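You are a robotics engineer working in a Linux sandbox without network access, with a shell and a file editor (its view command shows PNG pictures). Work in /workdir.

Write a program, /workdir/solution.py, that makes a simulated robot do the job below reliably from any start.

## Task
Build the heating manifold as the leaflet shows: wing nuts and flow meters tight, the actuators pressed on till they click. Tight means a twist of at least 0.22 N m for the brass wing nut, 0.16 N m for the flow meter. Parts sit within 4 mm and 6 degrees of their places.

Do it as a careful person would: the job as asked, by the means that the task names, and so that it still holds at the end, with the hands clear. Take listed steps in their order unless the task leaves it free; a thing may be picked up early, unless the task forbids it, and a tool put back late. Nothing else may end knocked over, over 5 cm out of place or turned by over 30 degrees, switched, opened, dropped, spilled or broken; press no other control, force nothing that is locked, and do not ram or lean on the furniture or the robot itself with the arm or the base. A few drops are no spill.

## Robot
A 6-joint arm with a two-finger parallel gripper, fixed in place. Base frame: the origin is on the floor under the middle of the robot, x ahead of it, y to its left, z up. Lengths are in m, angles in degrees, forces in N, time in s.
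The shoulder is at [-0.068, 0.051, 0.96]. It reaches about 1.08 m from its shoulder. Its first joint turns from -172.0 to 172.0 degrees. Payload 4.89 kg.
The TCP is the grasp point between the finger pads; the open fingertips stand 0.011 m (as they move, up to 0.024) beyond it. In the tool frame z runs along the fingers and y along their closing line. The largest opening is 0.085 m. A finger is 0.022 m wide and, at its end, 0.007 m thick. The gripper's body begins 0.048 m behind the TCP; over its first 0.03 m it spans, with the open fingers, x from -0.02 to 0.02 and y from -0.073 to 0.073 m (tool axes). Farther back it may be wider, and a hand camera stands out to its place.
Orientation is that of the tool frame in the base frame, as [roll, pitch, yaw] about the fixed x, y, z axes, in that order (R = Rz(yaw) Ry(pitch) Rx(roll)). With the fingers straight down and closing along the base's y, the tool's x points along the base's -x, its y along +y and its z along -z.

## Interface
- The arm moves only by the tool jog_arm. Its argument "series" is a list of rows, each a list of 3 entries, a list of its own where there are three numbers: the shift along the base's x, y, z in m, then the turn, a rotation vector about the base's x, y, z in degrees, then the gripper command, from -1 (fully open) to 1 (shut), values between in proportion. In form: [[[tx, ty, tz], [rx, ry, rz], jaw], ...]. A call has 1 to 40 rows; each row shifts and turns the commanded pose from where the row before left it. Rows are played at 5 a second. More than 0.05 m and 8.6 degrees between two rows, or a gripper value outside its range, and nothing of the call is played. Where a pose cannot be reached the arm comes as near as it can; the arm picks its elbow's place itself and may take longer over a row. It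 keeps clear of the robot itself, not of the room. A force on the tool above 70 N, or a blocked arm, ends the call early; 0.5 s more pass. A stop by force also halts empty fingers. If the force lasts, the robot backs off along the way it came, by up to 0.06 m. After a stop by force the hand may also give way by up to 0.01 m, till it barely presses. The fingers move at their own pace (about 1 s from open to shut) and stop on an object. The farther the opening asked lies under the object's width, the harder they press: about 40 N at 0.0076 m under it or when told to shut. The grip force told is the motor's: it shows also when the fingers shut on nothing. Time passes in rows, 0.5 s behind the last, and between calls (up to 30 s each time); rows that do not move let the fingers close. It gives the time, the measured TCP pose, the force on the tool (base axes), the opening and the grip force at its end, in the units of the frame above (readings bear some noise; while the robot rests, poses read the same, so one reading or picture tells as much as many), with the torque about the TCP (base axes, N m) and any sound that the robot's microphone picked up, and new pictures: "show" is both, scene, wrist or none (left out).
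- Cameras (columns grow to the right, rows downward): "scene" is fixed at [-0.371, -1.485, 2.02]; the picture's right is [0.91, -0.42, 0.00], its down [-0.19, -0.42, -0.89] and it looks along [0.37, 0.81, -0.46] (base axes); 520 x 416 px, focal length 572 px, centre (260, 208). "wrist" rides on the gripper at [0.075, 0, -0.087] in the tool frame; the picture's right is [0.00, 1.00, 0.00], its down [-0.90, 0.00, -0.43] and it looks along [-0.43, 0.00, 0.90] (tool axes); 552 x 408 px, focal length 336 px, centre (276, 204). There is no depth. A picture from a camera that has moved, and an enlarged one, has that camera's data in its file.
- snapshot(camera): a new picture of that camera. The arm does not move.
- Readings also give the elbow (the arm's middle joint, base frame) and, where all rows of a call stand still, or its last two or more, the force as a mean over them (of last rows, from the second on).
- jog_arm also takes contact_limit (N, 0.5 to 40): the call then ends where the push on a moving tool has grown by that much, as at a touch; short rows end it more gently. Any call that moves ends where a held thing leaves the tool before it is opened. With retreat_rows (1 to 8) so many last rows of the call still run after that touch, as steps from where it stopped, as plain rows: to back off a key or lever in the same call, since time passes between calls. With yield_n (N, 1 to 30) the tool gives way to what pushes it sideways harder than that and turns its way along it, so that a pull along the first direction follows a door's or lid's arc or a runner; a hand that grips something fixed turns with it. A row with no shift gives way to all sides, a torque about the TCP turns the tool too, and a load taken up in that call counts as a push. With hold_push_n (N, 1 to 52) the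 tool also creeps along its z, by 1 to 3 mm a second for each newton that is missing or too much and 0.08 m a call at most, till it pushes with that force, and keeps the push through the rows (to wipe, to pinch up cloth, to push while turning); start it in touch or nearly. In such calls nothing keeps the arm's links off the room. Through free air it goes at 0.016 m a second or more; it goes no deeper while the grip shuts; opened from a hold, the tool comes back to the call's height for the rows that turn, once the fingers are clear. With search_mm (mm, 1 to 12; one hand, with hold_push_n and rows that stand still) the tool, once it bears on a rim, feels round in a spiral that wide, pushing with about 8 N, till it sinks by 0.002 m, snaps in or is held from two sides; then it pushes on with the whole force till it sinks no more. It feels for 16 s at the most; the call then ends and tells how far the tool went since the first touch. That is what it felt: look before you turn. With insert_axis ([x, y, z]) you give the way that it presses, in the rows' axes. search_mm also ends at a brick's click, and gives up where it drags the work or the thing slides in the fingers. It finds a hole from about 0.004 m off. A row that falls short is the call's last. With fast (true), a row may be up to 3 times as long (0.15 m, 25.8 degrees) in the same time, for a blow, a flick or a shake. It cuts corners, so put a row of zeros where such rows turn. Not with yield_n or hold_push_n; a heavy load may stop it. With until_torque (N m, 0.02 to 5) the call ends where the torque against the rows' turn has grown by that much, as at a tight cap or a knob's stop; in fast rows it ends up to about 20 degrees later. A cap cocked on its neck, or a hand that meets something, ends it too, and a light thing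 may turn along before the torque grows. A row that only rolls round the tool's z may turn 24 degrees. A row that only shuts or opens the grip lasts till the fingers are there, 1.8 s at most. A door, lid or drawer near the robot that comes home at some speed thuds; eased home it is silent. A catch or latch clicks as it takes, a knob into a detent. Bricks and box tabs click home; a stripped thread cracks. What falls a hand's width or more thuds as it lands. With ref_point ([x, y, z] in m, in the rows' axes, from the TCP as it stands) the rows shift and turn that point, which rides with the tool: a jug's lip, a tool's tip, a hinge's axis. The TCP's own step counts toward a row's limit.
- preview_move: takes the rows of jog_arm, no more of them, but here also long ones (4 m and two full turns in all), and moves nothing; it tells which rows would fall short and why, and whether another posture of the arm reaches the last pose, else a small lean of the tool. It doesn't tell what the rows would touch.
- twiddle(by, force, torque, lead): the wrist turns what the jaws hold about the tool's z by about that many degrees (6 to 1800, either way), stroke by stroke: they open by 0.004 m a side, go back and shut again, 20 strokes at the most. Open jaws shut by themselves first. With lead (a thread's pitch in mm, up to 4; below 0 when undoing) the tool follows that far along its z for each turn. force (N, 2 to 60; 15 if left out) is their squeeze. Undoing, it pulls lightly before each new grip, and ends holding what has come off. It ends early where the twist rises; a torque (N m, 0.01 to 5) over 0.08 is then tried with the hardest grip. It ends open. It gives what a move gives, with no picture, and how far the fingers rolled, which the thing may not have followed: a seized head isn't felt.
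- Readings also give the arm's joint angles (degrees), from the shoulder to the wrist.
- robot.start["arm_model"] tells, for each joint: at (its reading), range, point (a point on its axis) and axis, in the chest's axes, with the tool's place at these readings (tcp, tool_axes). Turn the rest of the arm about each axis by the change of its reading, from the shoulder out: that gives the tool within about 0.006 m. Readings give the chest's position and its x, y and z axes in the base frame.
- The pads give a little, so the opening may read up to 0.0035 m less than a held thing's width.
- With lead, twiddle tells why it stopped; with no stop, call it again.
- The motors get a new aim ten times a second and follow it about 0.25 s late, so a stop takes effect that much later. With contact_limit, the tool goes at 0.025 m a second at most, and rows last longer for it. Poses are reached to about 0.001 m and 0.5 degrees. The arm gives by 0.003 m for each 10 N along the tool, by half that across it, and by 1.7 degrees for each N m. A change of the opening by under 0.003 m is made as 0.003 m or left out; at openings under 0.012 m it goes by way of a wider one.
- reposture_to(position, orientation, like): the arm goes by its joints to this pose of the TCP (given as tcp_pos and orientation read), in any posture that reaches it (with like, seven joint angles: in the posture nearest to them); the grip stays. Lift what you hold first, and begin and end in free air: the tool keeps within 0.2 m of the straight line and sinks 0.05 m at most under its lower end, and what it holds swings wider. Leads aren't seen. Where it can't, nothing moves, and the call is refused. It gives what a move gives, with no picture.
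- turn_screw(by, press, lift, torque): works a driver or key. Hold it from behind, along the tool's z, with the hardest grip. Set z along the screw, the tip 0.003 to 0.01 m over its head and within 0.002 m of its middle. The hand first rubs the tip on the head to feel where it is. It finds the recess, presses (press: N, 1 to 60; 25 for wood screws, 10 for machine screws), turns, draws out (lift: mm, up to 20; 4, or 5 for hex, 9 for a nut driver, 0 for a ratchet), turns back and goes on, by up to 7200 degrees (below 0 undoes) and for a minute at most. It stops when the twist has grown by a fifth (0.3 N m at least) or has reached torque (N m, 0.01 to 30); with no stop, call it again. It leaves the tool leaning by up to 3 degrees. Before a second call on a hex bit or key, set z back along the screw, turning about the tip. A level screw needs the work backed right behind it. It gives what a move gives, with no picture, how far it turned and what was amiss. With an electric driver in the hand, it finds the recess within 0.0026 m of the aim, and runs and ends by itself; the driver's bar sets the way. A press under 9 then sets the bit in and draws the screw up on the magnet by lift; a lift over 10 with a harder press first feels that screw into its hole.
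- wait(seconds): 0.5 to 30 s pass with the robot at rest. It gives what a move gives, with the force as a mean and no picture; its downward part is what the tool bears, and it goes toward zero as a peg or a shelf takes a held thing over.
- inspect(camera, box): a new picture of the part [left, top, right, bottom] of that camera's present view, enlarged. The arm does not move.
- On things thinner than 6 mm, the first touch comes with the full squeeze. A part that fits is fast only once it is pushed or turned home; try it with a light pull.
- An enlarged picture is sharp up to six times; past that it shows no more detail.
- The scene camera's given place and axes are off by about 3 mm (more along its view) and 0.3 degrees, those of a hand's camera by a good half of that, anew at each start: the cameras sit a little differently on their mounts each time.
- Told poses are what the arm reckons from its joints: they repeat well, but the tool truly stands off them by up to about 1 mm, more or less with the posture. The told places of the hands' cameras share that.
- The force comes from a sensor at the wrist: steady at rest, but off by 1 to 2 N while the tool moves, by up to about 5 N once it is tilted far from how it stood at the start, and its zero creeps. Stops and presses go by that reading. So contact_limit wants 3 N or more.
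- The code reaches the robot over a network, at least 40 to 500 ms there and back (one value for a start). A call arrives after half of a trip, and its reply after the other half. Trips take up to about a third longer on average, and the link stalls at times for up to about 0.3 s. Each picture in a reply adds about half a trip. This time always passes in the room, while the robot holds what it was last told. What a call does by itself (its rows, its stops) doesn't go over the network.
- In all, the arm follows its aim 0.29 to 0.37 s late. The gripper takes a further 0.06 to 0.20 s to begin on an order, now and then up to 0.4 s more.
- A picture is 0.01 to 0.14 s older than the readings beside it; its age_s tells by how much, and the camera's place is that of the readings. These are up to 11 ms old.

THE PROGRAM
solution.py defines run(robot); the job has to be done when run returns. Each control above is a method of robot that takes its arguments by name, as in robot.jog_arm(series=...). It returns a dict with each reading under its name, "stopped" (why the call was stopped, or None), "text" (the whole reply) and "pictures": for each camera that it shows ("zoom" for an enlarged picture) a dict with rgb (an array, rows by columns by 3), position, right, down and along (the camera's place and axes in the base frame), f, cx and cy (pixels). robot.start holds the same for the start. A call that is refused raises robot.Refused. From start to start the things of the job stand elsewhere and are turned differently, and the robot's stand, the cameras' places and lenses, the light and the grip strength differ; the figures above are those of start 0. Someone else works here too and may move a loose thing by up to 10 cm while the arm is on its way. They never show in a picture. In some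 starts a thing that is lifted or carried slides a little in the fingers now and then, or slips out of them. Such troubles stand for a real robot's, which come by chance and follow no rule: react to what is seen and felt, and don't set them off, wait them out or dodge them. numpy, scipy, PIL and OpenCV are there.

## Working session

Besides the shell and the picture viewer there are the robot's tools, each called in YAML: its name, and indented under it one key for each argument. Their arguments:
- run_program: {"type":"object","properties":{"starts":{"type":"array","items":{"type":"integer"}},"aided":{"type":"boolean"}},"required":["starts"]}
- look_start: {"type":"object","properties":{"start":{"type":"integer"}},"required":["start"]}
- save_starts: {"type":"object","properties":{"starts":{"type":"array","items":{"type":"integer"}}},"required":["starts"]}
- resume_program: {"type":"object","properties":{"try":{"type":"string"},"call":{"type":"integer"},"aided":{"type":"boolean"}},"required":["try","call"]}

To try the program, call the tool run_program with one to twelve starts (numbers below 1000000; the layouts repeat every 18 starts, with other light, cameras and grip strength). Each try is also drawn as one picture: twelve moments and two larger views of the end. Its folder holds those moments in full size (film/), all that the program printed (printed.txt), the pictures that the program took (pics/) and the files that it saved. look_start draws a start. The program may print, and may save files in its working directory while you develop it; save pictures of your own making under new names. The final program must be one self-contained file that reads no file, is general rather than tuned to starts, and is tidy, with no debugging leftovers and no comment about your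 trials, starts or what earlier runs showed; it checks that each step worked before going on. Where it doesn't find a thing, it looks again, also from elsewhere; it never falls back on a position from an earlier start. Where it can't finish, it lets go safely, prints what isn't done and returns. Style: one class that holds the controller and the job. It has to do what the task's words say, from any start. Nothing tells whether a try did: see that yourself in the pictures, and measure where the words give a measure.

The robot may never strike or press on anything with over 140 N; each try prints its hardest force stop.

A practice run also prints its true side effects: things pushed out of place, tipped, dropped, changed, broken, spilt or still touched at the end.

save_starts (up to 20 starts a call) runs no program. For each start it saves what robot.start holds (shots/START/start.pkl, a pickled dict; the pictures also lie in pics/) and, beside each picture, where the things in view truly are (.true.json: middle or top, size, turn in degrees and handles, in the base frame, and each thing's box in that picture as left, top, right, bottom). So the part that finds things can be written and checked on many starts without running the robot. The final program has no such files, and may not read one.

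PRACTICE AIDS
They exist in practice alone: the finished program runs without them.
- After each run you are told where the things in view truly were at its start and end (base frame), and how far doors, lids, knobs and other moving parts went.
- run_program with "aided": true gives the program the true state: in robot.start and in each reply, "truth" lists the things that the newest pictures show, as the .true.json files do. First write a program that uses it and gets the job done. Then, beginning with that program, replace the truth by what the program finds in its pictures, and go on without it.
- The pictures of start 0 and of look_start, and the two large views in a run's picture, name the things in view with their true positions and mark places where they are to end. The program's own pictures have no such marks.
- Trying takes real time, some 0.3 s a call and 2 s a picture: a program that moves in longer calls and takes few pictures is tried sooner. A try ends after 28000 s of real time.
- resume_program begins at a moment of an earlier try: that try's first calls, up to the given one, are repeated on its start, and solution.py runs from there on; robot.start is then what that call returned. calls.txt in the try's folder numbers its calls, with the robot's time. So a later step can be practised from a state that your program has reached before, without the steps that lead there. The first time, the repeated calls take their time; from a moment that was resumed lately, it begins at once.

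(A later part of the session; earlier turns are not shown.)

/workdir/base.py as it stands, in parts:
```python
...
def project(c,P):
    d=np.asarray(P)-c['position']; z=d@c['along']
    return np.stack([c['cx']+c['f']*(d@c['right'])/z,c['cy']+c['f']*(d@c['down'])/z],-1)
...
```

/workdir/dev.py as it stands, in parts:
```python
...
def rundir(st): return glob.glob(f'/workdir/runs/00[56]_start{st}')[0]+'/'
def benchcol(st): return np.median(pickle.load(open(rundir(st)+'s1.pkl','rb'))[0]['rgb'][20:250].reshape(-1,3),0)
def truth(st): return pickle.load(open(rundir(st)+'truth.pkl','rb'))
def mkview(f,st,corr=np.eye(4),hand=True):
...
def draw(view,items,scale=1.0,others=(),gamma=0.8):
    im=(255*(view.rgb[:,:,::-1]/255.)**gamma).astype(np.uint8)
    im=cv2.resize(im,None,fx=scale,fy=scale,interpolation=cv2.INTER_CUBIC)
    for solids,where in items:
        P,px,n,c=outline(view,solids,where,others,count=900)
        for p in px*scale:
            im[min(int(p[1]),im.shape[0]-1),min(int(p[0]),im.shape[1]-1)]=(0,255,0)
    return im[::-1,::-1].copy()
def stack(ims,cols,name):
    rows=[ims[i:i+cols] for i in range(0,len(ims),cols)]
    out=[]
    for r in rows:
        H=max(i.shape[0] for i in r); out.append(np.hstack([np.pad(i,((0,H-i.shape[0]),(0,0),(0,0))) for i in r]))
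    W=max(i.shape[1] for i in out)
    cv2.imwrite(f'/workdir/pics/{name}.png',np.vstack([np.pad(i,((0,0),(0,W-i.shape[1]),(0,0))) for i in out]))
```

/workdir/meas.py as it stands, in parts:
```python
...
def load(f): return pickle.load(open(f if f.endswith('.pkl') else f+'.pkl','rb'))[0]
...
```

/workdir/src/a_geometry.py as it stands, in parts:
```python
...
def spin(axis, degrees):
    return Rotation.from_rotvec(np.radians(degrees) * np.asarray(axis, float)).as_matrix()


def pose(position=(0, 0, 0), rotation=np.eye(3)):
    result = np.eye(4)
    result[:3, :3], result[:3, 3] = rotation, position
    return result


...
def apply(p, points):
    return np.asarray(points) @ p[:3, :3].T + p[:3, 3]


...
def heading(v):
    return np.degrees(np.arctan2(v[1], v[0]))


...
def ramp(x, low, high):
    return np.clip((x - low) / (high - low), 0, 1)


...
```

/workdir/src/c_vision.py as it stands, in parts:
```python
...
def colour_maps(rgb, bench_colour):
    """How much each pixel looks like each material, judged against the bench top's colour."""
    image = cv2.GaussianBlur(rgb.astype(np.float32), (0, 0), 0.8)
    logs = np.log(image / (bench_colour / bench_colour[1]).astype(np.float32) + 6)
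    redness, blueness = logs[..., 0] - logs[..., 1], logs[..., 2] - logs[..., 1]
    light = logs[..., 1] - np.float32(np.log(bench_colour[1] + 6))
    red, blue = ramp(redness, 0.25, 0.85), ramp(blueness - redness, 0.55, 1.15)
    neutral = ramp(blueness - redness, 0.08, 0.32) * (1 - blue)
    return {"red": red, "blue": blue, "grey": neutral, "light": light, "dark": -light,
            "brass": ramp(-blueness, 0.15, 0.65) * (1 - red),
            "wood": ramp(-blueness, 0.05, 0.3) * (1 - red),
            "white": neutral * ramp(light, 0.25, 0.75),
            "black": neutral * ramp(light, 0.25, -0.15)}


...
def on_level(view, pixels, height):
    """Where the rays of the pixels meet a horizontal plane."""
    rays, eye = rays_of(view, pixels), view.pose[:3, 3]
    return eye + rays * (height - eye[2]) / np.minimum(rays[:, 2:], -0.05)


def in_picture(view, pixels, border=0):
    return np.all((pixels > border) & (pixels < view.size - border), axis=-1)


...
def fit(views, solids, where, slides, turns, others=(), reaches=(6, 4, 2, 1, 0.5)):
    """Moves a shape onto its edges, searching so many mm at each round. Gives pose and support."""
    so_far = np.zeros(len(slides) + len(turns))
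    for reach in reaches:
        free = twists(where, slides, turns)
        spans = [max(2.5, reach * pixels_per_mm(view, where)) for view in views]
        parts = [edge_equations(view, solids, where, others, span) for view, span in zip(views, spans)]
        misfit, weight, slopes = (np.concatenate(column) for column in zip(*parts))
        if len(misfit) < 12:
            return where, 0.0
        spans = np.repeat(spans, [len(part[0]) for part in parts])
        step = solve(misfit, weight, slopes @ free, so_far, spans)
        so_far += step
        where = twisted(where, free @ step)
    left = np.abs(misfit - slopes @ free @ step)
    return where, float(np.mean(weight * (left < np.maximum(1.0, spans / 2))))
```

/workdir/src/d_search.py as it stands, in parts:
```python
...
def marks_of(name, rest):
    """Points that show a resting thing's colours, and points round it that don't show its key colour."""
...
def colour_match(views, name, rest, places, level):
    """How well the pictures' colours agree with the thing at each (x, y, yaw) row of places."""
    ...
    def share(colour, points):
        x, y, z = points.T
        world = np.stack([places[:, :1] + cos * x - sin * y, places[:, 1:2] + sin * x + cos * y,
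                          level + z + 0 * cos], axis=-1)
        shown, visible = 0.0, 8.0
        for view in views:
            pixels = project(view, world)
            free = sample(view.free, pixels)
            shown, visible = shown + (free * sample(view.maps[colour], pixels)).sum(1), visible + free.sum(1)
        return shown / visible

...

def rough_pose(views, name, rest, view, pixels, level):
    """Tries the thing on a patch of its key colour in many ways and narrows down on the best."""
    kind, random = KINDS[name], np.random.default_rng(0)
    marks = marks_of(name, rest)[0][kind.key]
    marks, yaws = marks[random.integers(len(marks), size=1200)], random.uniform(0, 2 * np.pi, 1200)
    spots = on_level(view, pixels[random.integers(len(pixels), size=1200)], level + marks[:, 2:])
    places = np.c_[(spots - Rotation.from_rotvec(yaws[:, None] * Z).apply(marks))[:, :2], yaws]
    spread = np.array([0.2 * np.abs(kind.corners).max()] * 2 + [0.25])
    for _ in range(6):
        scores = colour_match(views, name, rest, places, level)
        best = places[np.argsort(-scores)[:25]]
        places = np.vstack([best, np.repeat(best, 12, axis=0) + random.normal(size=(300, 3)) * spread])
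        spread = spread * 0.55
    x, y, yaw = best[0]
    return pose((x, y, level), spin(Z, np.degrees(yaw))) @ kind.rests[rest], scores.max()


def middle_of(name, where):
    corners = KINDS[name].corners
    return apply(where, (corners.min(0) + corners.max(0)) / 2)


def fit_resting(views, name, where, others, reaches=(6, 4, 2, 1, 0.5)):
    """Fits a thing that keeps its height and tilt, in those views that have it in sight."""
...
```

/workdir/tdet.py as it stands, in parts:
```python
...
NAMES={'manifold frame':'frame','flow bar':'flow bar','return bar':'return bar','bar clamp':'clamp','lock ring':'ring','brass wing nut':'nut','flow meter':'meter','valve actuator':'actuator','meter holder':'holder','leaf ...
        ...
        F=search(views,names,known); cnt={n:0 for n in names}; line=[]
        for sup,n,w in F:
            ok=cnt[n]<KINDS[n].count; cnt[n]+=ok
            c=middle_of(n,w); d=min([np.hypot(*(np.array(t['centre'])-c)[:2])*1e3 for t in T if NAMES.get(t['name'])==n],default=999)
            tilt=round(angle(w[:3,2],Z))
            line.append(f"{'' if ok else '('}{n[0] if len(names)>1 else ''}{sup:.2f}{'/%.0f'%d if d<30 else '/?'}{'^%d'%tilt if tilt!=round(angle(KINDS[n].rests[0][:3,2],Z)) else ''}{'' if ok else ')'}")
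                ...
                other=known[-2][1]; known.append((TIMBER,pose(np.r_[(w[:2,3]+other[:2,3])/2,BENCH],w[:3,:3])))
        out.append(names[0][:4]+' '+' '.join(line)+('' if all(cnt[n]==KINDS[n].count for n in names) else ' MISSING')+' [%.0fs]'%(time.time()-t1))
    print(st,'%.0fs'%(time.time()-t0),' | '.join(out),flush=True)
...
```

```bash
cd /workdir; python3 -c "
import pickle
c=pickle.load(open('cams.pkl','rb')); print([type(x) for x in c]); print([list(x.keys()) if isinstance(x,dict) else len(x) for x in c])"; sed -i "s/^cams=.*/cams={}/" tdet.py; export OMP_NUM_THREADS=1 OPENBLAS_NUM_THREADS=1; python3 tdet.py 0 & python3 tdet.py 9; wait
```

```text
[<class 'dict'>, <class 'dict'>]
[['pz', 'sx', 'sy0', 'sy1', 'x0', 'x1', 'yo', 'yi', 'ym', 'zs', 'zb', 'sr', 'zt', 'xs'], [9, 10, 11, 12, 13, 14, 15, 17]]
0 20s fram 0.75/3 (0.29/?) (0.26/?) [2s] | retu 0.56/3 [1s] | flow 0.38/2 [3s] | leaf 0.22/? [3s] | cart 0.59/? (0.56/?) [0s] | hold 0.76/? (0.61/?) (0.48/?) (0.21/?) [2s] | actu 0.80/3 0.63/2 0.62/4 0.59/3 (0.34/?) (0.33/?) (0.20/?^0) [3s] | clam 0.87/?^90 0.83/1 (0.47/9^90) (0.46/?^180) (0.44/?^180) (0.42/?^180) (0.41/?^90) (0.41/?^180) (0.41/?^180) (0.40/?^90) (0.38/?^180) (0.35/?^180) (0.29/?) [3s] | ring 0.96/3 0.93/4 0.81/1 0.54/2 [1s] | mete m0.91/? m0.81/4 m0.67/2 n0.66/2 m0.48/? n0.35/6 (n0.32/?) (n0.32/?) (n0.23/?^0) [3s]
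Still running in the background as job /tmp/bash_jobs.1000/2422e576a3a8 (pid 2252).Traceback (most recent call last):
  File "/workdir/tdet.py", line 24, in <module>
    stack([draw(v,known) for v in views],3,f'det{st}')
           ~~~~^^^^^^^^^
  File "/workdir/dev.py", line 23, in draw
    P,px,n,c=outline(view,solids,where,others,count=900)
             ~~~~~~~^^^^^^^^^^^^^^^^^^^^^^^^^^^^^^^^^^^^
  File "/workdir/src/c_vision.py", line 48, in outline
    edges = np.vstack([s.edges for s in shown])
    return _nx.concatenate(arrs, 0, dtype=dtype, casting=casting)
           ~~~~~~~~~~~~~~~^^^^^^^^^^^^^^^^^^^^^^^^^^^^^^^^^^^^^^^
ValueError: need at least one array to concatenate
```

```bash
cd /workdir; kill -- -$(cat /tmp/bash_jobs.1000/2422e576a3a8/pid) 2>/dev/null; sleep 1; ps aux | grep tdet | head; cat src/d_search.py | sed -n 75,125p
```

```text
agent     2387  0.0  0.0   4320  2640 ?        S    21:00   0:00 grep tdet


def fit_resting(views, name, where, others, reaches=(6, 4, 2, 1, 0.5)):
    """Fits a thing that keeps its height and tilt, in those views that have it in sight."""
    corners = apply(where, KINDS[name].corners)
    views = [view for view in views if in_picture(view, project(view, corners)).any()]
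    if not views:
        return where, 0.0
    return fit(views, KINDS[name].solids, where, (10 * X, 10 * Y), (15 * Z,), others, reaches)


def search(views, names, known, level=BENCH):
    """Explains patches of colour that no known thing accounts for. Gives (support, name, pose), best first."""
    key, found = KINDS[names[0]].key, []
    for view in views:
        view.free = np.pad(~silhouette(view, [*view.hand, *known], 2)[1:-1, 1:-1], 1).astype(np.float32)
    for view in views:
        tried = np.zeros(view.free.shape, bool)
        while True:
            tried |= silhouette(view, [(KINDS[n].solids, where) for support, n, where in found if support > SURE], 3)
            patches = cv2.morphologyEx(((view.maps[key] * view.free > 0.4) & ~tried).astype(np.uint8),
                                       cv2.MORPH_OPEN, np.ones((2, 2), np.uint8))
            count, labels, stats, _ = cv2.connectedComponentsWithStats(patches)
            largest = 1 + np.argmax(stats[1:, cv2.CC_STAT_AREA]) if count > 1 else 0
            if not largest or stats[largest, cv2.CC_STAT_AREA] < (25 if key in ("brass", "red") else 90):
                break
            pixels = np.argwhere(labels == largest)[:, ::-1] + 0.5
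            spot = on_level(view, pixels.mean(0), level)[0]
            near = [v for v in views if v is view or in_picture(v, project(v, spot), -60)]
            options = []
            for name in names if np.linalg.norm(flat(spot)) < 1.5 else ():
                for rest in range(len(KINDS[name].rests)):
                    where, match = rough_pose(near, name, rest, view, pixels, level)
                    if match > 0.15:
                        where, support = fit_resting(near, name, where, known)
                        options.append((support, name, where))
            best = max(options, key=lambda option: option[0], default=(0,))
            explained = best[0] > SURE and silhouette(view, [(KINDS[best[1]].solids, best[2])], 3)[labels == largest].any()
            if best[0] > LIKELY:
                found.append(best)
            if not explained:
                tried |= labels == largest
    distinct = []
    for option in sorted(found, key=lambda option: -option[0]):
        if all(np.linalg.norm(middle_of(*option[1:]) - middle_of(*other[1:])) > 22 * MM for other in distinct):
            distinct.append(option)
    return distinct


SURE, LIKELY = 0.5, 0.2
```

```bash
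cd /workdir; python3 - <<'E'
s=open('/workdir/src/d_search.py').read()
s=s.replace("""            patches = cv2.morphologyEx(((view.maps[key] * view.free > 0.4) & ~tried).astype(np.uint8),
                                       cv2.MORPH_OPEN, np.ones((2, 2), np.uint8))
""","""            patches = (strong & ~tried).astype(np.uint8)
""")
s=s.replace("""        tried = np.zeros(view.free.shape, bool)
""","""        strong = cv2.medianBlur(view.maps[key] * view.free, 3) > 0.4
        tried = np.zeros_like(strong)
""")
open('/workdir/src/d_search.py','w').write(s)
s=open('/workdir/src/c_vision.py').read()
s=s.replace("return where, float(np.mean(weight * (left < np.maximum(1.0, spans / 2))))","return where, float(np.sum(weight * (left < np.maximum(1.0, spans / 2))) / (len(left) + 25))")
open('/workdir/src/c_vision.py','w').write(s)
s=open('/workdir/tdet.py').read()
s=s.replace("draw(v,known)","draw(v,[k for k in known if k[0] is not TIMBER])")
open('/workdir/tdet.py','w').write(s)
E
export OMP_NUM_THREADS=1 OPENBLAS_NUM_THREADS=1; timeout 200 python3 tdet.py 0 1 & timeout 200 python3 tdet.py 9 4; wait
```

```text
0 21s fram 0.73/3 (0.28/?) (0.23/?) [2s] | retu 0.54/3 [1s] | flow 0.37/2 [3s] | leaf 0.81/? [3s] | cart 0.42/? [0s] | hold 0.74/? (0.42/?) [2s] | actu 0.68/3 0.52/4 0.51/2 0.45/3 [1s] | clam 0.73/1 0.43/9^90 (0.38/?^180) (0.38/?^180) (0.36/?^180) (0.35/?^90) (0.33/?^90) (0.33/?^180) (0.32/?^180) (0.30/?^180) (0.27/?^180) (0.22/?) (0.21/?^90) [4s] | ring 0.73/4 0.65/3 0.57/1 0.35/2 [1s] | mete m0.68/? m0.64/4 m0.56/2 n0.54/2 m0.37/? n0.26/6 (n0.21/?) [3s]
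9 21s fram 0.68/3 (0.25/?) [2s] | retu 0.58/2 [0s] | flow 0.38/1 [3s] | leaf 0.87/? (0.26/?) (0.23/?) (0.21/?) (0.21/?) [3s] | cart 0.43/? [0s] | hold 0.59/? (0.25/?) (0.21/?) [2s] | actu 0.52/2 0.50/3 0.50/? 0.49/1 [2s] | clam 0.66/3 0.56/5^90 (0.36/?^90) (0.36/?^180) (0.30/?^180) (0.28/?^180) [3s] | ring 0.73/4 0.73/2 0.67/2 0.58/2 [1s] | mete m0.63/3 m0.61/3 n0.55/3 m0.48/? n0.45/7 (n0.41/?) (n0.29/?) (n0.26/?^0) MISSING [6s]
1 19s fram 0.84/1 [2s] | retu 0.74/1 [1s] | flow 0.75/2 [2s] | leaf 0.33/? [2s] | cart 0.86/? [0s] | hold 0.81/? (0.28/?) (0.22/?) [2s] | actu 0.68/2 0.53/1 0.47/? 0.45/2 (0.26/?) (0.23/?^0) [3s] | clam 0.74/3 0.64/1 (0.36/?^180) (0.36/?^180) (0.33/?^180) (0.27/?) (0.27/?^180) [3s] | ring 0.75/3 0.72/1 0.71/1 0.70/2 [1s] | mete m0.70/2 m0.67/2 m0.67/? n0.65/2 m0.60/1 n0.29/? [3s]
4 19s fram 0.84/3 (0.38/?) (0.24/?) (0.23/?) [1s] | retu 0.73/3 [1s] | flow 0.50/3 [2s] | leaf 0.36/? (0.25/?) (0.22/?) [3s] | cart 0.52/? [0s] | hold 0.78/? (0.61/?) (0.30/?) (0.22/?) [2s] | actu 0.55/? 0.47/3 0.45/? 0.21/14^0 (0.20/?^0) [4s] | clam 0.67/3 0.58/5 (0.30/?^180) (0.29/?^180) [2s] | ring 0.79/4 0.74/3 0.65/4 0.61/3 [1s] | mete m0.72/4 m0.72/4 n0.64/4 n0.61/3 m0.55/? m0.53/4 (n0.29/?) [3s]
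```

View /workdir/pics/det0.png

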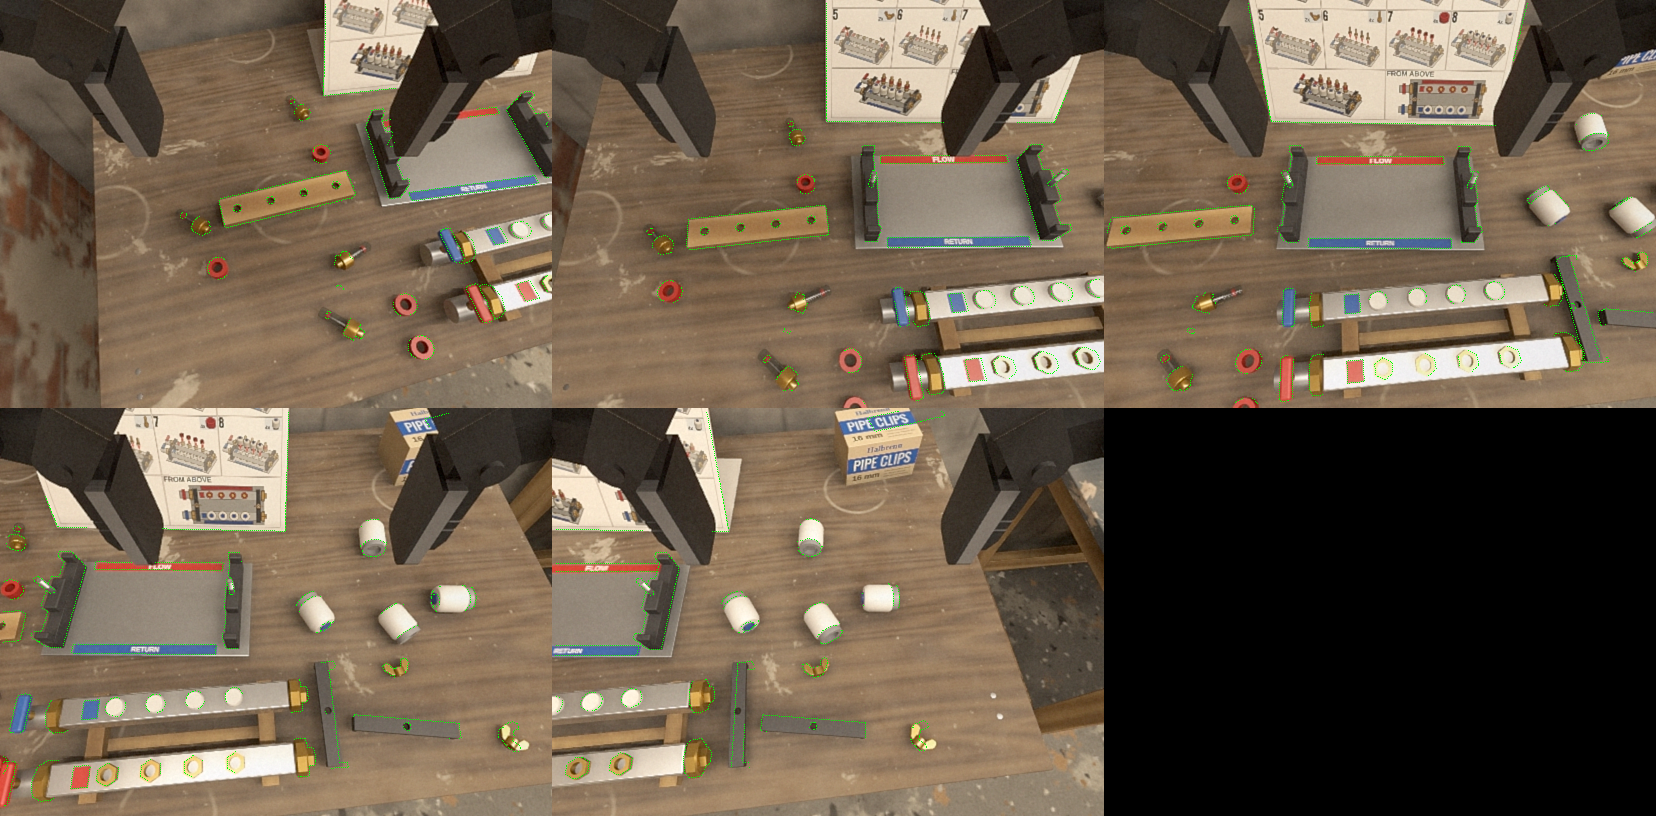

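```bash
cd /workdir; cat > /tmp/t.py <<'E'
import sys; sys.path.insert(0,'/workdir')
from dev import *
ims=[]
for st in range(18):
    try: T=truth(st)
    except: continue
    bc=benchcol(st)
    for t in T:
        if t['name']=='brass wing nut':
            for n in ('s3','s4'):
                v=mkview(rundir(st)+n,st); u=project(v,np.array(t['centre'])).astype(int)
                if in_picture(v,u,22):
                    c=v.rgb[u[1]-20:u[1]+20,u[0]-20:u[0]+20]
                    if (c[...,1]>200).sum()>30 and (c[...,2]>235).sum()<100:
                        p=np.median(c[c[...,1]>200],0); L=np.log(p/(bc/bc[1])+6)
                        print(st,n,bc,p,'red %.2f blue %.2f light %.2f'%(L[0]-L[1],L[2]-L[1],L[1]-np.log(bc[1]+6)))
for st in (0,1,4,9,13):
    bc=benchcol(st); v=mkview(rundir(st)+'s4',st)
    t=[t for t in truth(st) if t['name']=='valve actuator'][0]; u=project(v,np.array(t['centre'])).astype(int)
    p=np.median(v.rgb[u[1]-3:u[1]+3,u[0]-3:u[0]+3].reshape(-1,3),0); L=np.log(p/(bc/bc[1])+6)
    print('act',st,bc,p,'red %.2f blue %.2f light %.2f'%(L[0]-L[1],L[2]-L[1],L[1]-np.log(bc[1]+6)))
E
timeout 200 python3 /tmp/t.py
```

```text
0 s3 [109.  84.  61.] [241. 229. 166.] red -0.20 blue -0.00 light 0.96
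0 s4 [109.  84.  61.] [249.  223.5 153.5] red -0.15 blue -0.05 light 0.94
1 s4 [89. 77. 61.] [255. 226. 158.] red -0.02 blue -0.12 light 1.03
2 s3 [119.  94.  72.] [246. 210. 120.] red -0.08 blue -0.28 light 0.77
2 s4 [119.  94.  72.] [245. 213. 144.] red -0.09 blue -0.12 light 0.78
2 s3 [119.  94.  72.] [246. 228. 161.] red -0.16 blue -0.08 light 0.85
2 s4 [119.  94.  72.] [242. 216. 127.] red -0.12 blue -0.26 light 0.80
7 s3 [104.  81.  60.] [254. 210. 123.] red -0.06 blue -0.23 light 0.91
7 s4 [104.  81.  60.] [255. 217. 135.] red -0.09 blue -0.17 light 0.94
10 s3 [133. 102.  77.] [252. 228. 142.] red -0.16 blue -0.19 light 0.77
10 s4 [133. 102.  77.] [248. 216. 127.] red -0.12 blue -0.24 light 0.72
10 s3 [133. 102.  77.] [251. 220. 160.] red -0.13 blue -0.04 light 0.74
11 s3 [127. 107.  88.] [255. 245. 170.] red -0.13 blue -0.17 light 0.80
11 s4 [127. 107.  88.] [242.5 221.  140.5] red -0.08 blue -0.25 light 0.70
12 s3 [97. 77. 58.] [243. 226. 155.] red -0.15 blue -0.09 light 1.03
12 s4 [97. 77. 58.] [250.  218.5 123. ] red -0.09 blue -0.28 light 1.00
13 s4 [117.  93.  69.] [255.  240.5 177. ] red -0.17 blue -0.01 light 0.91
act 0 [109.  84.  61.] [253. 241. 219.] red -0.21 blue 0.22 light 1.01
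act 1 [89. 77. 61.] [251. 254. 243.] red -0.15 blue 0.18 light 1.14
act 4 [86. 69. 53.] [206.5 205.  195. ] red -0.21 blue 0.21 light 1.03
act 9 [99. 76. 55.] [251. 235. 210.] red -0.19 blue 0.21 light 1.08
act 13 [117.  93.  69.] [254.  254.5 254. ] red -0.23 blue 0.29 light 0.97
```

```bash
cd /workdir; python3 - <<'E'
s=open('/workdir/src/c_vision.py').read()
s=s.replace("""    neutral = ramp(blueness - redness, 0.08, 0.32) * (1 - blue)
""","""    glint = ramp(light, 0.45, 0.75) * ramp(-blueness, -0.12, 0.02)
    neutral = ramp(blueness - redness, 0.08, 0.32) * (1 - blue) * (1 - glint)
""")
s=s.replace('"brass": ramp(-blueness, 0.15, 0.65) * (1 - red),','"brass": np.maximum(ramp(-blueness, 0.15, 0.65), glint) * (1 - red),')
open('/workdir/src/c_vision.py','w').write(s)
s=open('/workdir/src/d_search.py').read()
a=s.index("def rough_pose"); b=s.index("def middle_of")
s=s[:a]+'''def rough_poses(views, name, rest, view, pixels, level):
    """Tries the thing on a patch of its key colour in many ways and narrows down on the best headings."""
    kind, random = KINDS[name], np.random.default_rng(0)
    period = np.radians(kind.symmetry if rest == kind.rests_on_end else 360)
    marks = marks_of(name, rest)[0][kind.key]
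    marks, yaws = marks[random.integers(len(marks), size=1200)], random.uniform(0, period, 1200)
    spots = on_level(view, pixels[random.integers(len(pixels), size=1200)], level + marks[:, 2:])
    places = np.c_[(spots - Rotation.from_rotvec(yaws[:, None] * Z).apply(marks))[:, :2], yaws]
    spread = np.array([0.2 * np.abs(kind.corners).max()] * 2 + [0.25 * (period > 0)])
    for rivals in (12, 12, 8, 6, 4, 3):
        scores = colour_match(views, name, rest, places, level)
        best = []
        while len(best) < rivals and scores.max() > -1:
            best.append((scores.max(), places[np.argmax(scores)]))
            scores[np.cos(places[:, 2] - best[-1][1][2]) > 0.94] = -1
        places = np.array([place for _, place in best])
        places = np.vstack([places, np.repeat(places, 40, axis=0) + random.normal(size=(40 * len(best), 3)) * spread])
        spread = spread * 0.6
    return [pose((x, y, level), spin(Z, np.degrees(yaw))) @ kind.rests[rest]
            for score, (x, y, yaw) in best if score > max(0.15, 0.85 * best[0][0])]


'''+s[b:]
s=s.replace("kind.symmetry if rest == kind.rests_on_end else 360","kind.symmetry if kind.rests[rest][2, 2] > 0.9 else 360")
s=s.replace("""                    where, match = rough_pose(near, name, rest, view, pixels, level)
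                    if match > 0.15:
                        where, support = fit_resting(near, name, where, known)
                        options.append((support, name, where))
""","""                    for where in rough_poses(near, name, rest, view, pixels, level):
                        where, support = fit_resting(near, name, where, known)
                        options.append((support * (0.8 if rest else 1), name, where))
""")
s=s.replace("shown, visible = 0.0, 8.0","shown, visible = 0.0, 20.0")
open('/workdir/src/d_search.py','w').write(s)
s=open('/workdir/tdet.py').read()
s=s.replace("""            tilt=round(""","""            if n in('meter','actuator','nut') and d<30:
                t=min([t for t in T if NAMES.get(t['name'])==n],key=lambda t:np.hypot(*(np.array(t['centre'])-c)[:2])); e=(heading(w[:3,2])-t['yaw']+(90 if n=='nut' else 0)+180)%360-180
                if abs(e)>12: line.append('YAW%.0f:'%e)
            tilt=round(""").replace("+' [%.0fs]'%(time.time()-t1)","").replace("for sup,n,w in F:","for sup,n,w in F[:sum(KINDS[n].count for n in names)+1]:")
s=s.replace("cams={}","cams=pickle.load(open('cams.pkl','rb'))[1]")
open('/workdir/tdet.py','w').write(s)
E
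export OMP_NUM_THREADS=1 OPENBLAS_NUM_THREADS=1; timeout 550 python3 tdet.py 0 1 2 3 4 5 6 7 8 > /tmp/a.txt & timeout 550 python3 tdet.py 9 10 11 12 13 14 15 16 17 > /tmp/b.txt; wait; cat /tmp/a.txt /tmp/b.txt
```

```text
0 26s fram 0.73/3 (0.33/?) | retu 0.54/3 (0.21/?) | flow 0.48/1 | leaf 0.81/? (0.31/?) | cart 0.59/? | hold 0.74/? (0.59/?) | actu 0.68/3 0.54/4 0.53/2 0.46/3 | clam 0.57/2 0.56/0^180 (0.33/?) | ring 0.73/4 0.64/3 0.63/1 0.35/2 | mete n0.69/1 m0.68/? m0.63/4 YAW-79: m0.58/2 n0.55/2 YAW86: m0.46/1 (n0.24/?)
1 24s fram 0.84/1 (0.36/?) | retu 0.74/1 (0.22/?) | flow 0.56/2 | leaf 0.82/? (0.32/?) | cart 0.87/? | hold 0.81/? (0.62/?) | actu 0.62/1 0.55/1 0.47/? 0.44/2 | clam 0.63/1 0.53/3^180 (0.33/?) | ring 0.75/3 0.72/2 0.71/1 0.71/1 | mete n0.73/2 m0.71/2 m0.69/2 m0.67/? n0.63/1 m0.60/1 (n0.29/?)
2 23s fram 0.82/2 (0.21/?) | retu 0.75/2 | flow 0.64/2 | leaf 0.89/? (0.29/?) | cart 0.72/? | hold 0.81/? (0.42/?) | actu 0.55/? 0.53/3 0.51/? 0.46/3 | clam 0.65/2 0.38/?^90 (0.36/6) | ring 0.75/2 0.70/2 0.68/2 0.52/2 | mete n0.74/2 n0.72/2 m0.66/1 m0.63/2 m0.55/3 m0.41/? (n0.24/?)
3 26s fram 0.69/3 (0.22/?) | retu 0.59/4 | flow 0.58/3 | leaf 0.87/? (0.46/?) | cart 0.61/? | hold 0.77/? (0.60/?) | actu 0.60/2 0.58/3 0.49/? 0.44/? (0.34/?) | clam 0.56/6^180 0.36/?^90 (0.32/?) | ring 0.61/3 0.61/4 0.55/5 0.52/5 | mete YAW-77: m0.62/4 n0.56/1 n0.50/1 m0.49/? m0.43/2 (n0.35/?) (n0.26/?^0) MISSING
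4 21s fram 0.84/3 (0.41/?) | retu 0.74/3 | flow 0.64/3 | leaf 0.89/? (0.39/?) | cart 0.56/? | hold 0.77/? (0.32/?) | actu 0.54/? 0.54/4 0.53/? 0.48/3 | clam 0.67/3 0.58/5 (0.32/?) | ring 0.80/4 0.73/3 0.65/4 0.63/3 | mete m0.73/4 n0.73/4 YAW-63: m0.71/4 n0.62/4 m0.60/? m0.53/4 (n0.30/?)
5 21s fram 0.75/0 (0.28/?) | retu 0.72/2 (0.28/?) | flow 0.57/2 | leaf 0.70/? | cart 0.78/? | hold 0.74/? (0.39/?) | actu 0.60/? 0.57/3 0.50/? 0.36/2 | clam 0.55/1 0.52/?^180 (0.51/?^180) | ring 0.74/2 0.72/1 0.63/2 0.58/3 | mete m0.73/2 m0.72/1 YAW-79: m0.72/1 m0.69/? n0.68/1 n0.62/1 (n0.27/?)
6 25s fram 0.83/4 (0.27/?) | retu 0.70/4 (0.21/?) | flow 0.64/3 | leaf 0.89/? (0.25/?) | cart 0.61/? | hold 0.73/? (0.33/?) | actu 0.56/3 0.49/5 0.48/5 0.40/2 | clam 0.65/2 0.54/4 (0.31/?) | ring 0.75/3 0.74/4 0.71/4 0.68/4 | mete m0.65/3 m0.57/2 n0.57/3 YAW14: n0.47/4 m0.46/5 YAW77: m0.46/4 (n0.29/?)
7 25s fram 0.84/3 (0.21/?) | retu 0.71/3 | flow 0.67/3 | leaf 0.86/? (0.27/?) | cart 0.78/? | hold 0.75/? (0.45/?) | actu 0.60/4 0.53/3 0.51/3 0.34/2 | clam 0.64/3 0.45/8 (0.31/?^180) | ring 0.68/2 0.59/2 0.59/3 0.55/4 | mete n0.79/3 n0.66/2 m0.63/3 m0.59/4 m0.52/2 YAW89: m0.42/2 (n0.23/?)
8 25s fram 0.86/2 (0.43/?) | retu 0.78/2 | flow 0.70/2 | leaf 0.92/? (0.29/?) | cart 0.65/? | hold 0.84/? (0.61/?) | actu 0.57/? 0.54/2 0.53/1 0.45/2 | clam 0.80/3 0.56/4 (0.33/?^180) | ring 0.77/3 0.76/3 0.75/3 0.75/3 | mete YAW-79: m0.79/3 n0.78/3 m0.71/2 n0.62/2 m0.54/3 YAW82: m0.51/4 (n0.27/?)
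9 24s fram 0.70/1 (0.36/?) | retu 0.64/1 (0.22/?) | flow 0.56/1 | leaf 0.83/? (0.27/?) | cart 0.42/? | hold 0.38/? (0.31/?) | actu 0.51/? 0.50/2 0.48/1 0.46/3 | clam 0.47/3 0.36/3^90 (0.34/?) | ring 0.75/2 0.71/1 0.69/1 0.67/0 | mete m0.66/2 YAW-82: m0.63/2 n0.54/1 m0.48/? YAW21: n0.45/6 m0.42/3 (n0.25/?)
10 29s fram 0.82/1 (0.23/?) | retu 0.70/2 | flow 0.65/1 | leaf 0.90/? (0.29/?) | cart 0.77/? | hold 0.81/1 (0.39/?) | actu 0.57/2 0.56/1 0.52/1 0.51/1 | clam 0.73/1 0.50/3 (0.34/?) | ring 0.76/3 0.76/2 0.72/2 0.67/2 | mete n0.65/2 n0.61/1 m0.59/2 (n0.52/?) m0.48/0 m0.43/4 (n0.28/?) MISSING
11 24s fram 0.83/0 (0.28/?) | retu 0.76/2 (0.21/?) | flow 0.69/1 | leaf 0.92/? (0.32/?) | cart 0.77/? | hold 0.81/? (0.55/?) | actu 0.66/? 0.55/2 0.54/1 0.46/? | clam 0.69/1 0.68/1 (0.36/?^90) | ring 0.74/1 0.73/1 0.71/1 0.66/0 | mete n0.66/1 YAW63: m0.63/0 n0.60/0 m0.50/? YAW83: m0.49/1 m0.42/? (m0.36/1)
12 23s fram 0.74/2 (0.36/24) | retu 0.65/2 | flow 0.62/3 | leaf 0.91/? (0.23/?) | cart 0.57/? | hold 0.72/? (0.27/?) | actu 0.58/? 0.54/2 0.51/2 0.43/3 | clam 0.68/2 0.65/2 (0.33/?) | ring 0.69/2 0.68/1 0.68/3 0.66/2 | mete n0.79/3 m0.65/2 m0.63/2 m0.59/? n0.57/2 m0.50/5 (n0.25/?)
13 22s fram 0.79/1 (0.22/?) | retu 0.68/0 | flow 0.66/0 | leaf 0.85/? (0.26/?) | cart 0.72/? | hold 0.80/2 (0.42/?) | actu 0.62/2 0.56/1 0.55/1 0.51/1 | clam 0.67/1 0.55/2 (0.36/?) | ring 0.75/1 0.74/1 0.68/2 0.67/1 | mete n0.71/2 m0.62/1 n0.57/2 m0.56/2 m0.53/2 m0.44/2 (n0.24/?)
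14 28s fram 0.68/1 (0.28/?) | retu 0.69/2 (0.24/?) | flow 0.57/2 | leaf 0.87/? (0.34/?) | cart 0.45/? | hold 0.78/3 (0.59/?) | actu 0.57/3 0.51/1 0.47/2 0.40/1 | clam 0.80/2 0.75/2 (0.37/?) | ring 0.77/1 0.75/1 0.73/2 0.69/2 | mete m0.69/2 n0.59/3 n0.56/1 m0.51/1 YAW-82: m0.46/2 (n0.37/?) (n0.23/?) MISSING
15 23s fram 0.84/1 (0.30/?) | retu 0.72/1 | flow 0.79/2 | leaf 0.86/? (0.22/?) | cart 0.80/? | hold 0.81/3 (0.64/?) | actu 0.63/1 0.52/1 0.51/1 0.41/1 | clam 0.67/2 0.38/5 (0.31/?) | ring 0.76/2 0.74/2 0.74/2 0.73/1 | mete m0.76/2 n0.60/1 n0.58/0 m0.56/1 m0.56/1 m0.48/4 (n0.29/?)
16 26s fram 0.86/? (0.22/?) | retu 0.77/? | flow 0.76/? | leaf 0.29/? (0.28/?) | cart 0.78/? | hold 0.77/? (0.53/?) | actu 0.69/? 0.53/? 0.51/? 0.48/? | clam 0.52/? 0.48/? (0.33/?) | ring 0.70/? 0.68/? 0.67/? 0.67/? | mete n0.76/? m0.70/? m0.68/? m0.62/? n0.57/? m0.55/? (n0.33/?)
17 23s fram 0.87/1 (0.25/?) | retu 0.82/1 (0.20/?) | flow 0.72/1 | leaf 0.91/? (0.27/?) | cart 0.79/? | hold 0.87/? (0.33/?) | actu 0.56/? 0.53/2 0.52/1 0.49/0 | clam 0.87/1 0.59/1 (0.40/?^180) | ring 0.78/0 0.75/1 0.73/1 0.68/1 | mete m0.72/0 YAW-83: m0.69/1 n0.64/2 n0.64/3 m0.56/1 m0.55/1 (n0.27/?)
```

```bash
cd /workdir; cat > /tmp/t.py <<'E'
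import sys; sys.path.insert(0,'/workdir')
from dev import *
def crop(v,c,maps,r=26,f=4):
    u=project(v,np.array(c)).astype(int)
    if not in_picture(v,u,r): return []
    sl=np.s_[u[1]-r:u[1]+r,u[0]-r:u[0]+r]
    out=[(255*(v.rgb[sl][:,:,::-1]/255.)**.7).astype(np.uint8)]+[cv2.cvtColor((v.maps[m][sl].clip(0,1)*255).astype(np.uint8),cv2.COLOR_GRAY2BGR) for m in maps]
    return [np.hstack([cv2.resize(o[::-1,::-1],None,fx=f,fy=f,interpolation=cv2.INTER_CUBIC) for o in out])]
ims=[]
for st in (0,3,8,11,14,17):
    vs=[mkview(rundir(st)+n,st) for n in ('s0','s1')]
    for t in [t for t in truth(st) if t['name']=='flow meter'][:3]:
        ims+=(crop(vs[0],t['centre'],['brass','red'])+crop(vs[1],t['centre'],['brass','red']))[:1]
stack(ims,3,'a')
ims=[]
for st in (0,1,2,3,5,7,9,15):
    vs=[mkview(rundir(st)+n,st) for n in ('s3','s4')]
    for t in [t for t in truth(st) if t['name']=='bar clamp']:
        ims+=(crop(vs[1],t['centre'],['black','grey'],56,1.8)+crop(vs[0],t['centre'],['black','grey'],56,1.8))[:1]
stack(ims,3,'b')
E
timeout 200 python3 /tmp/t.py
```

```text
(no output)
```

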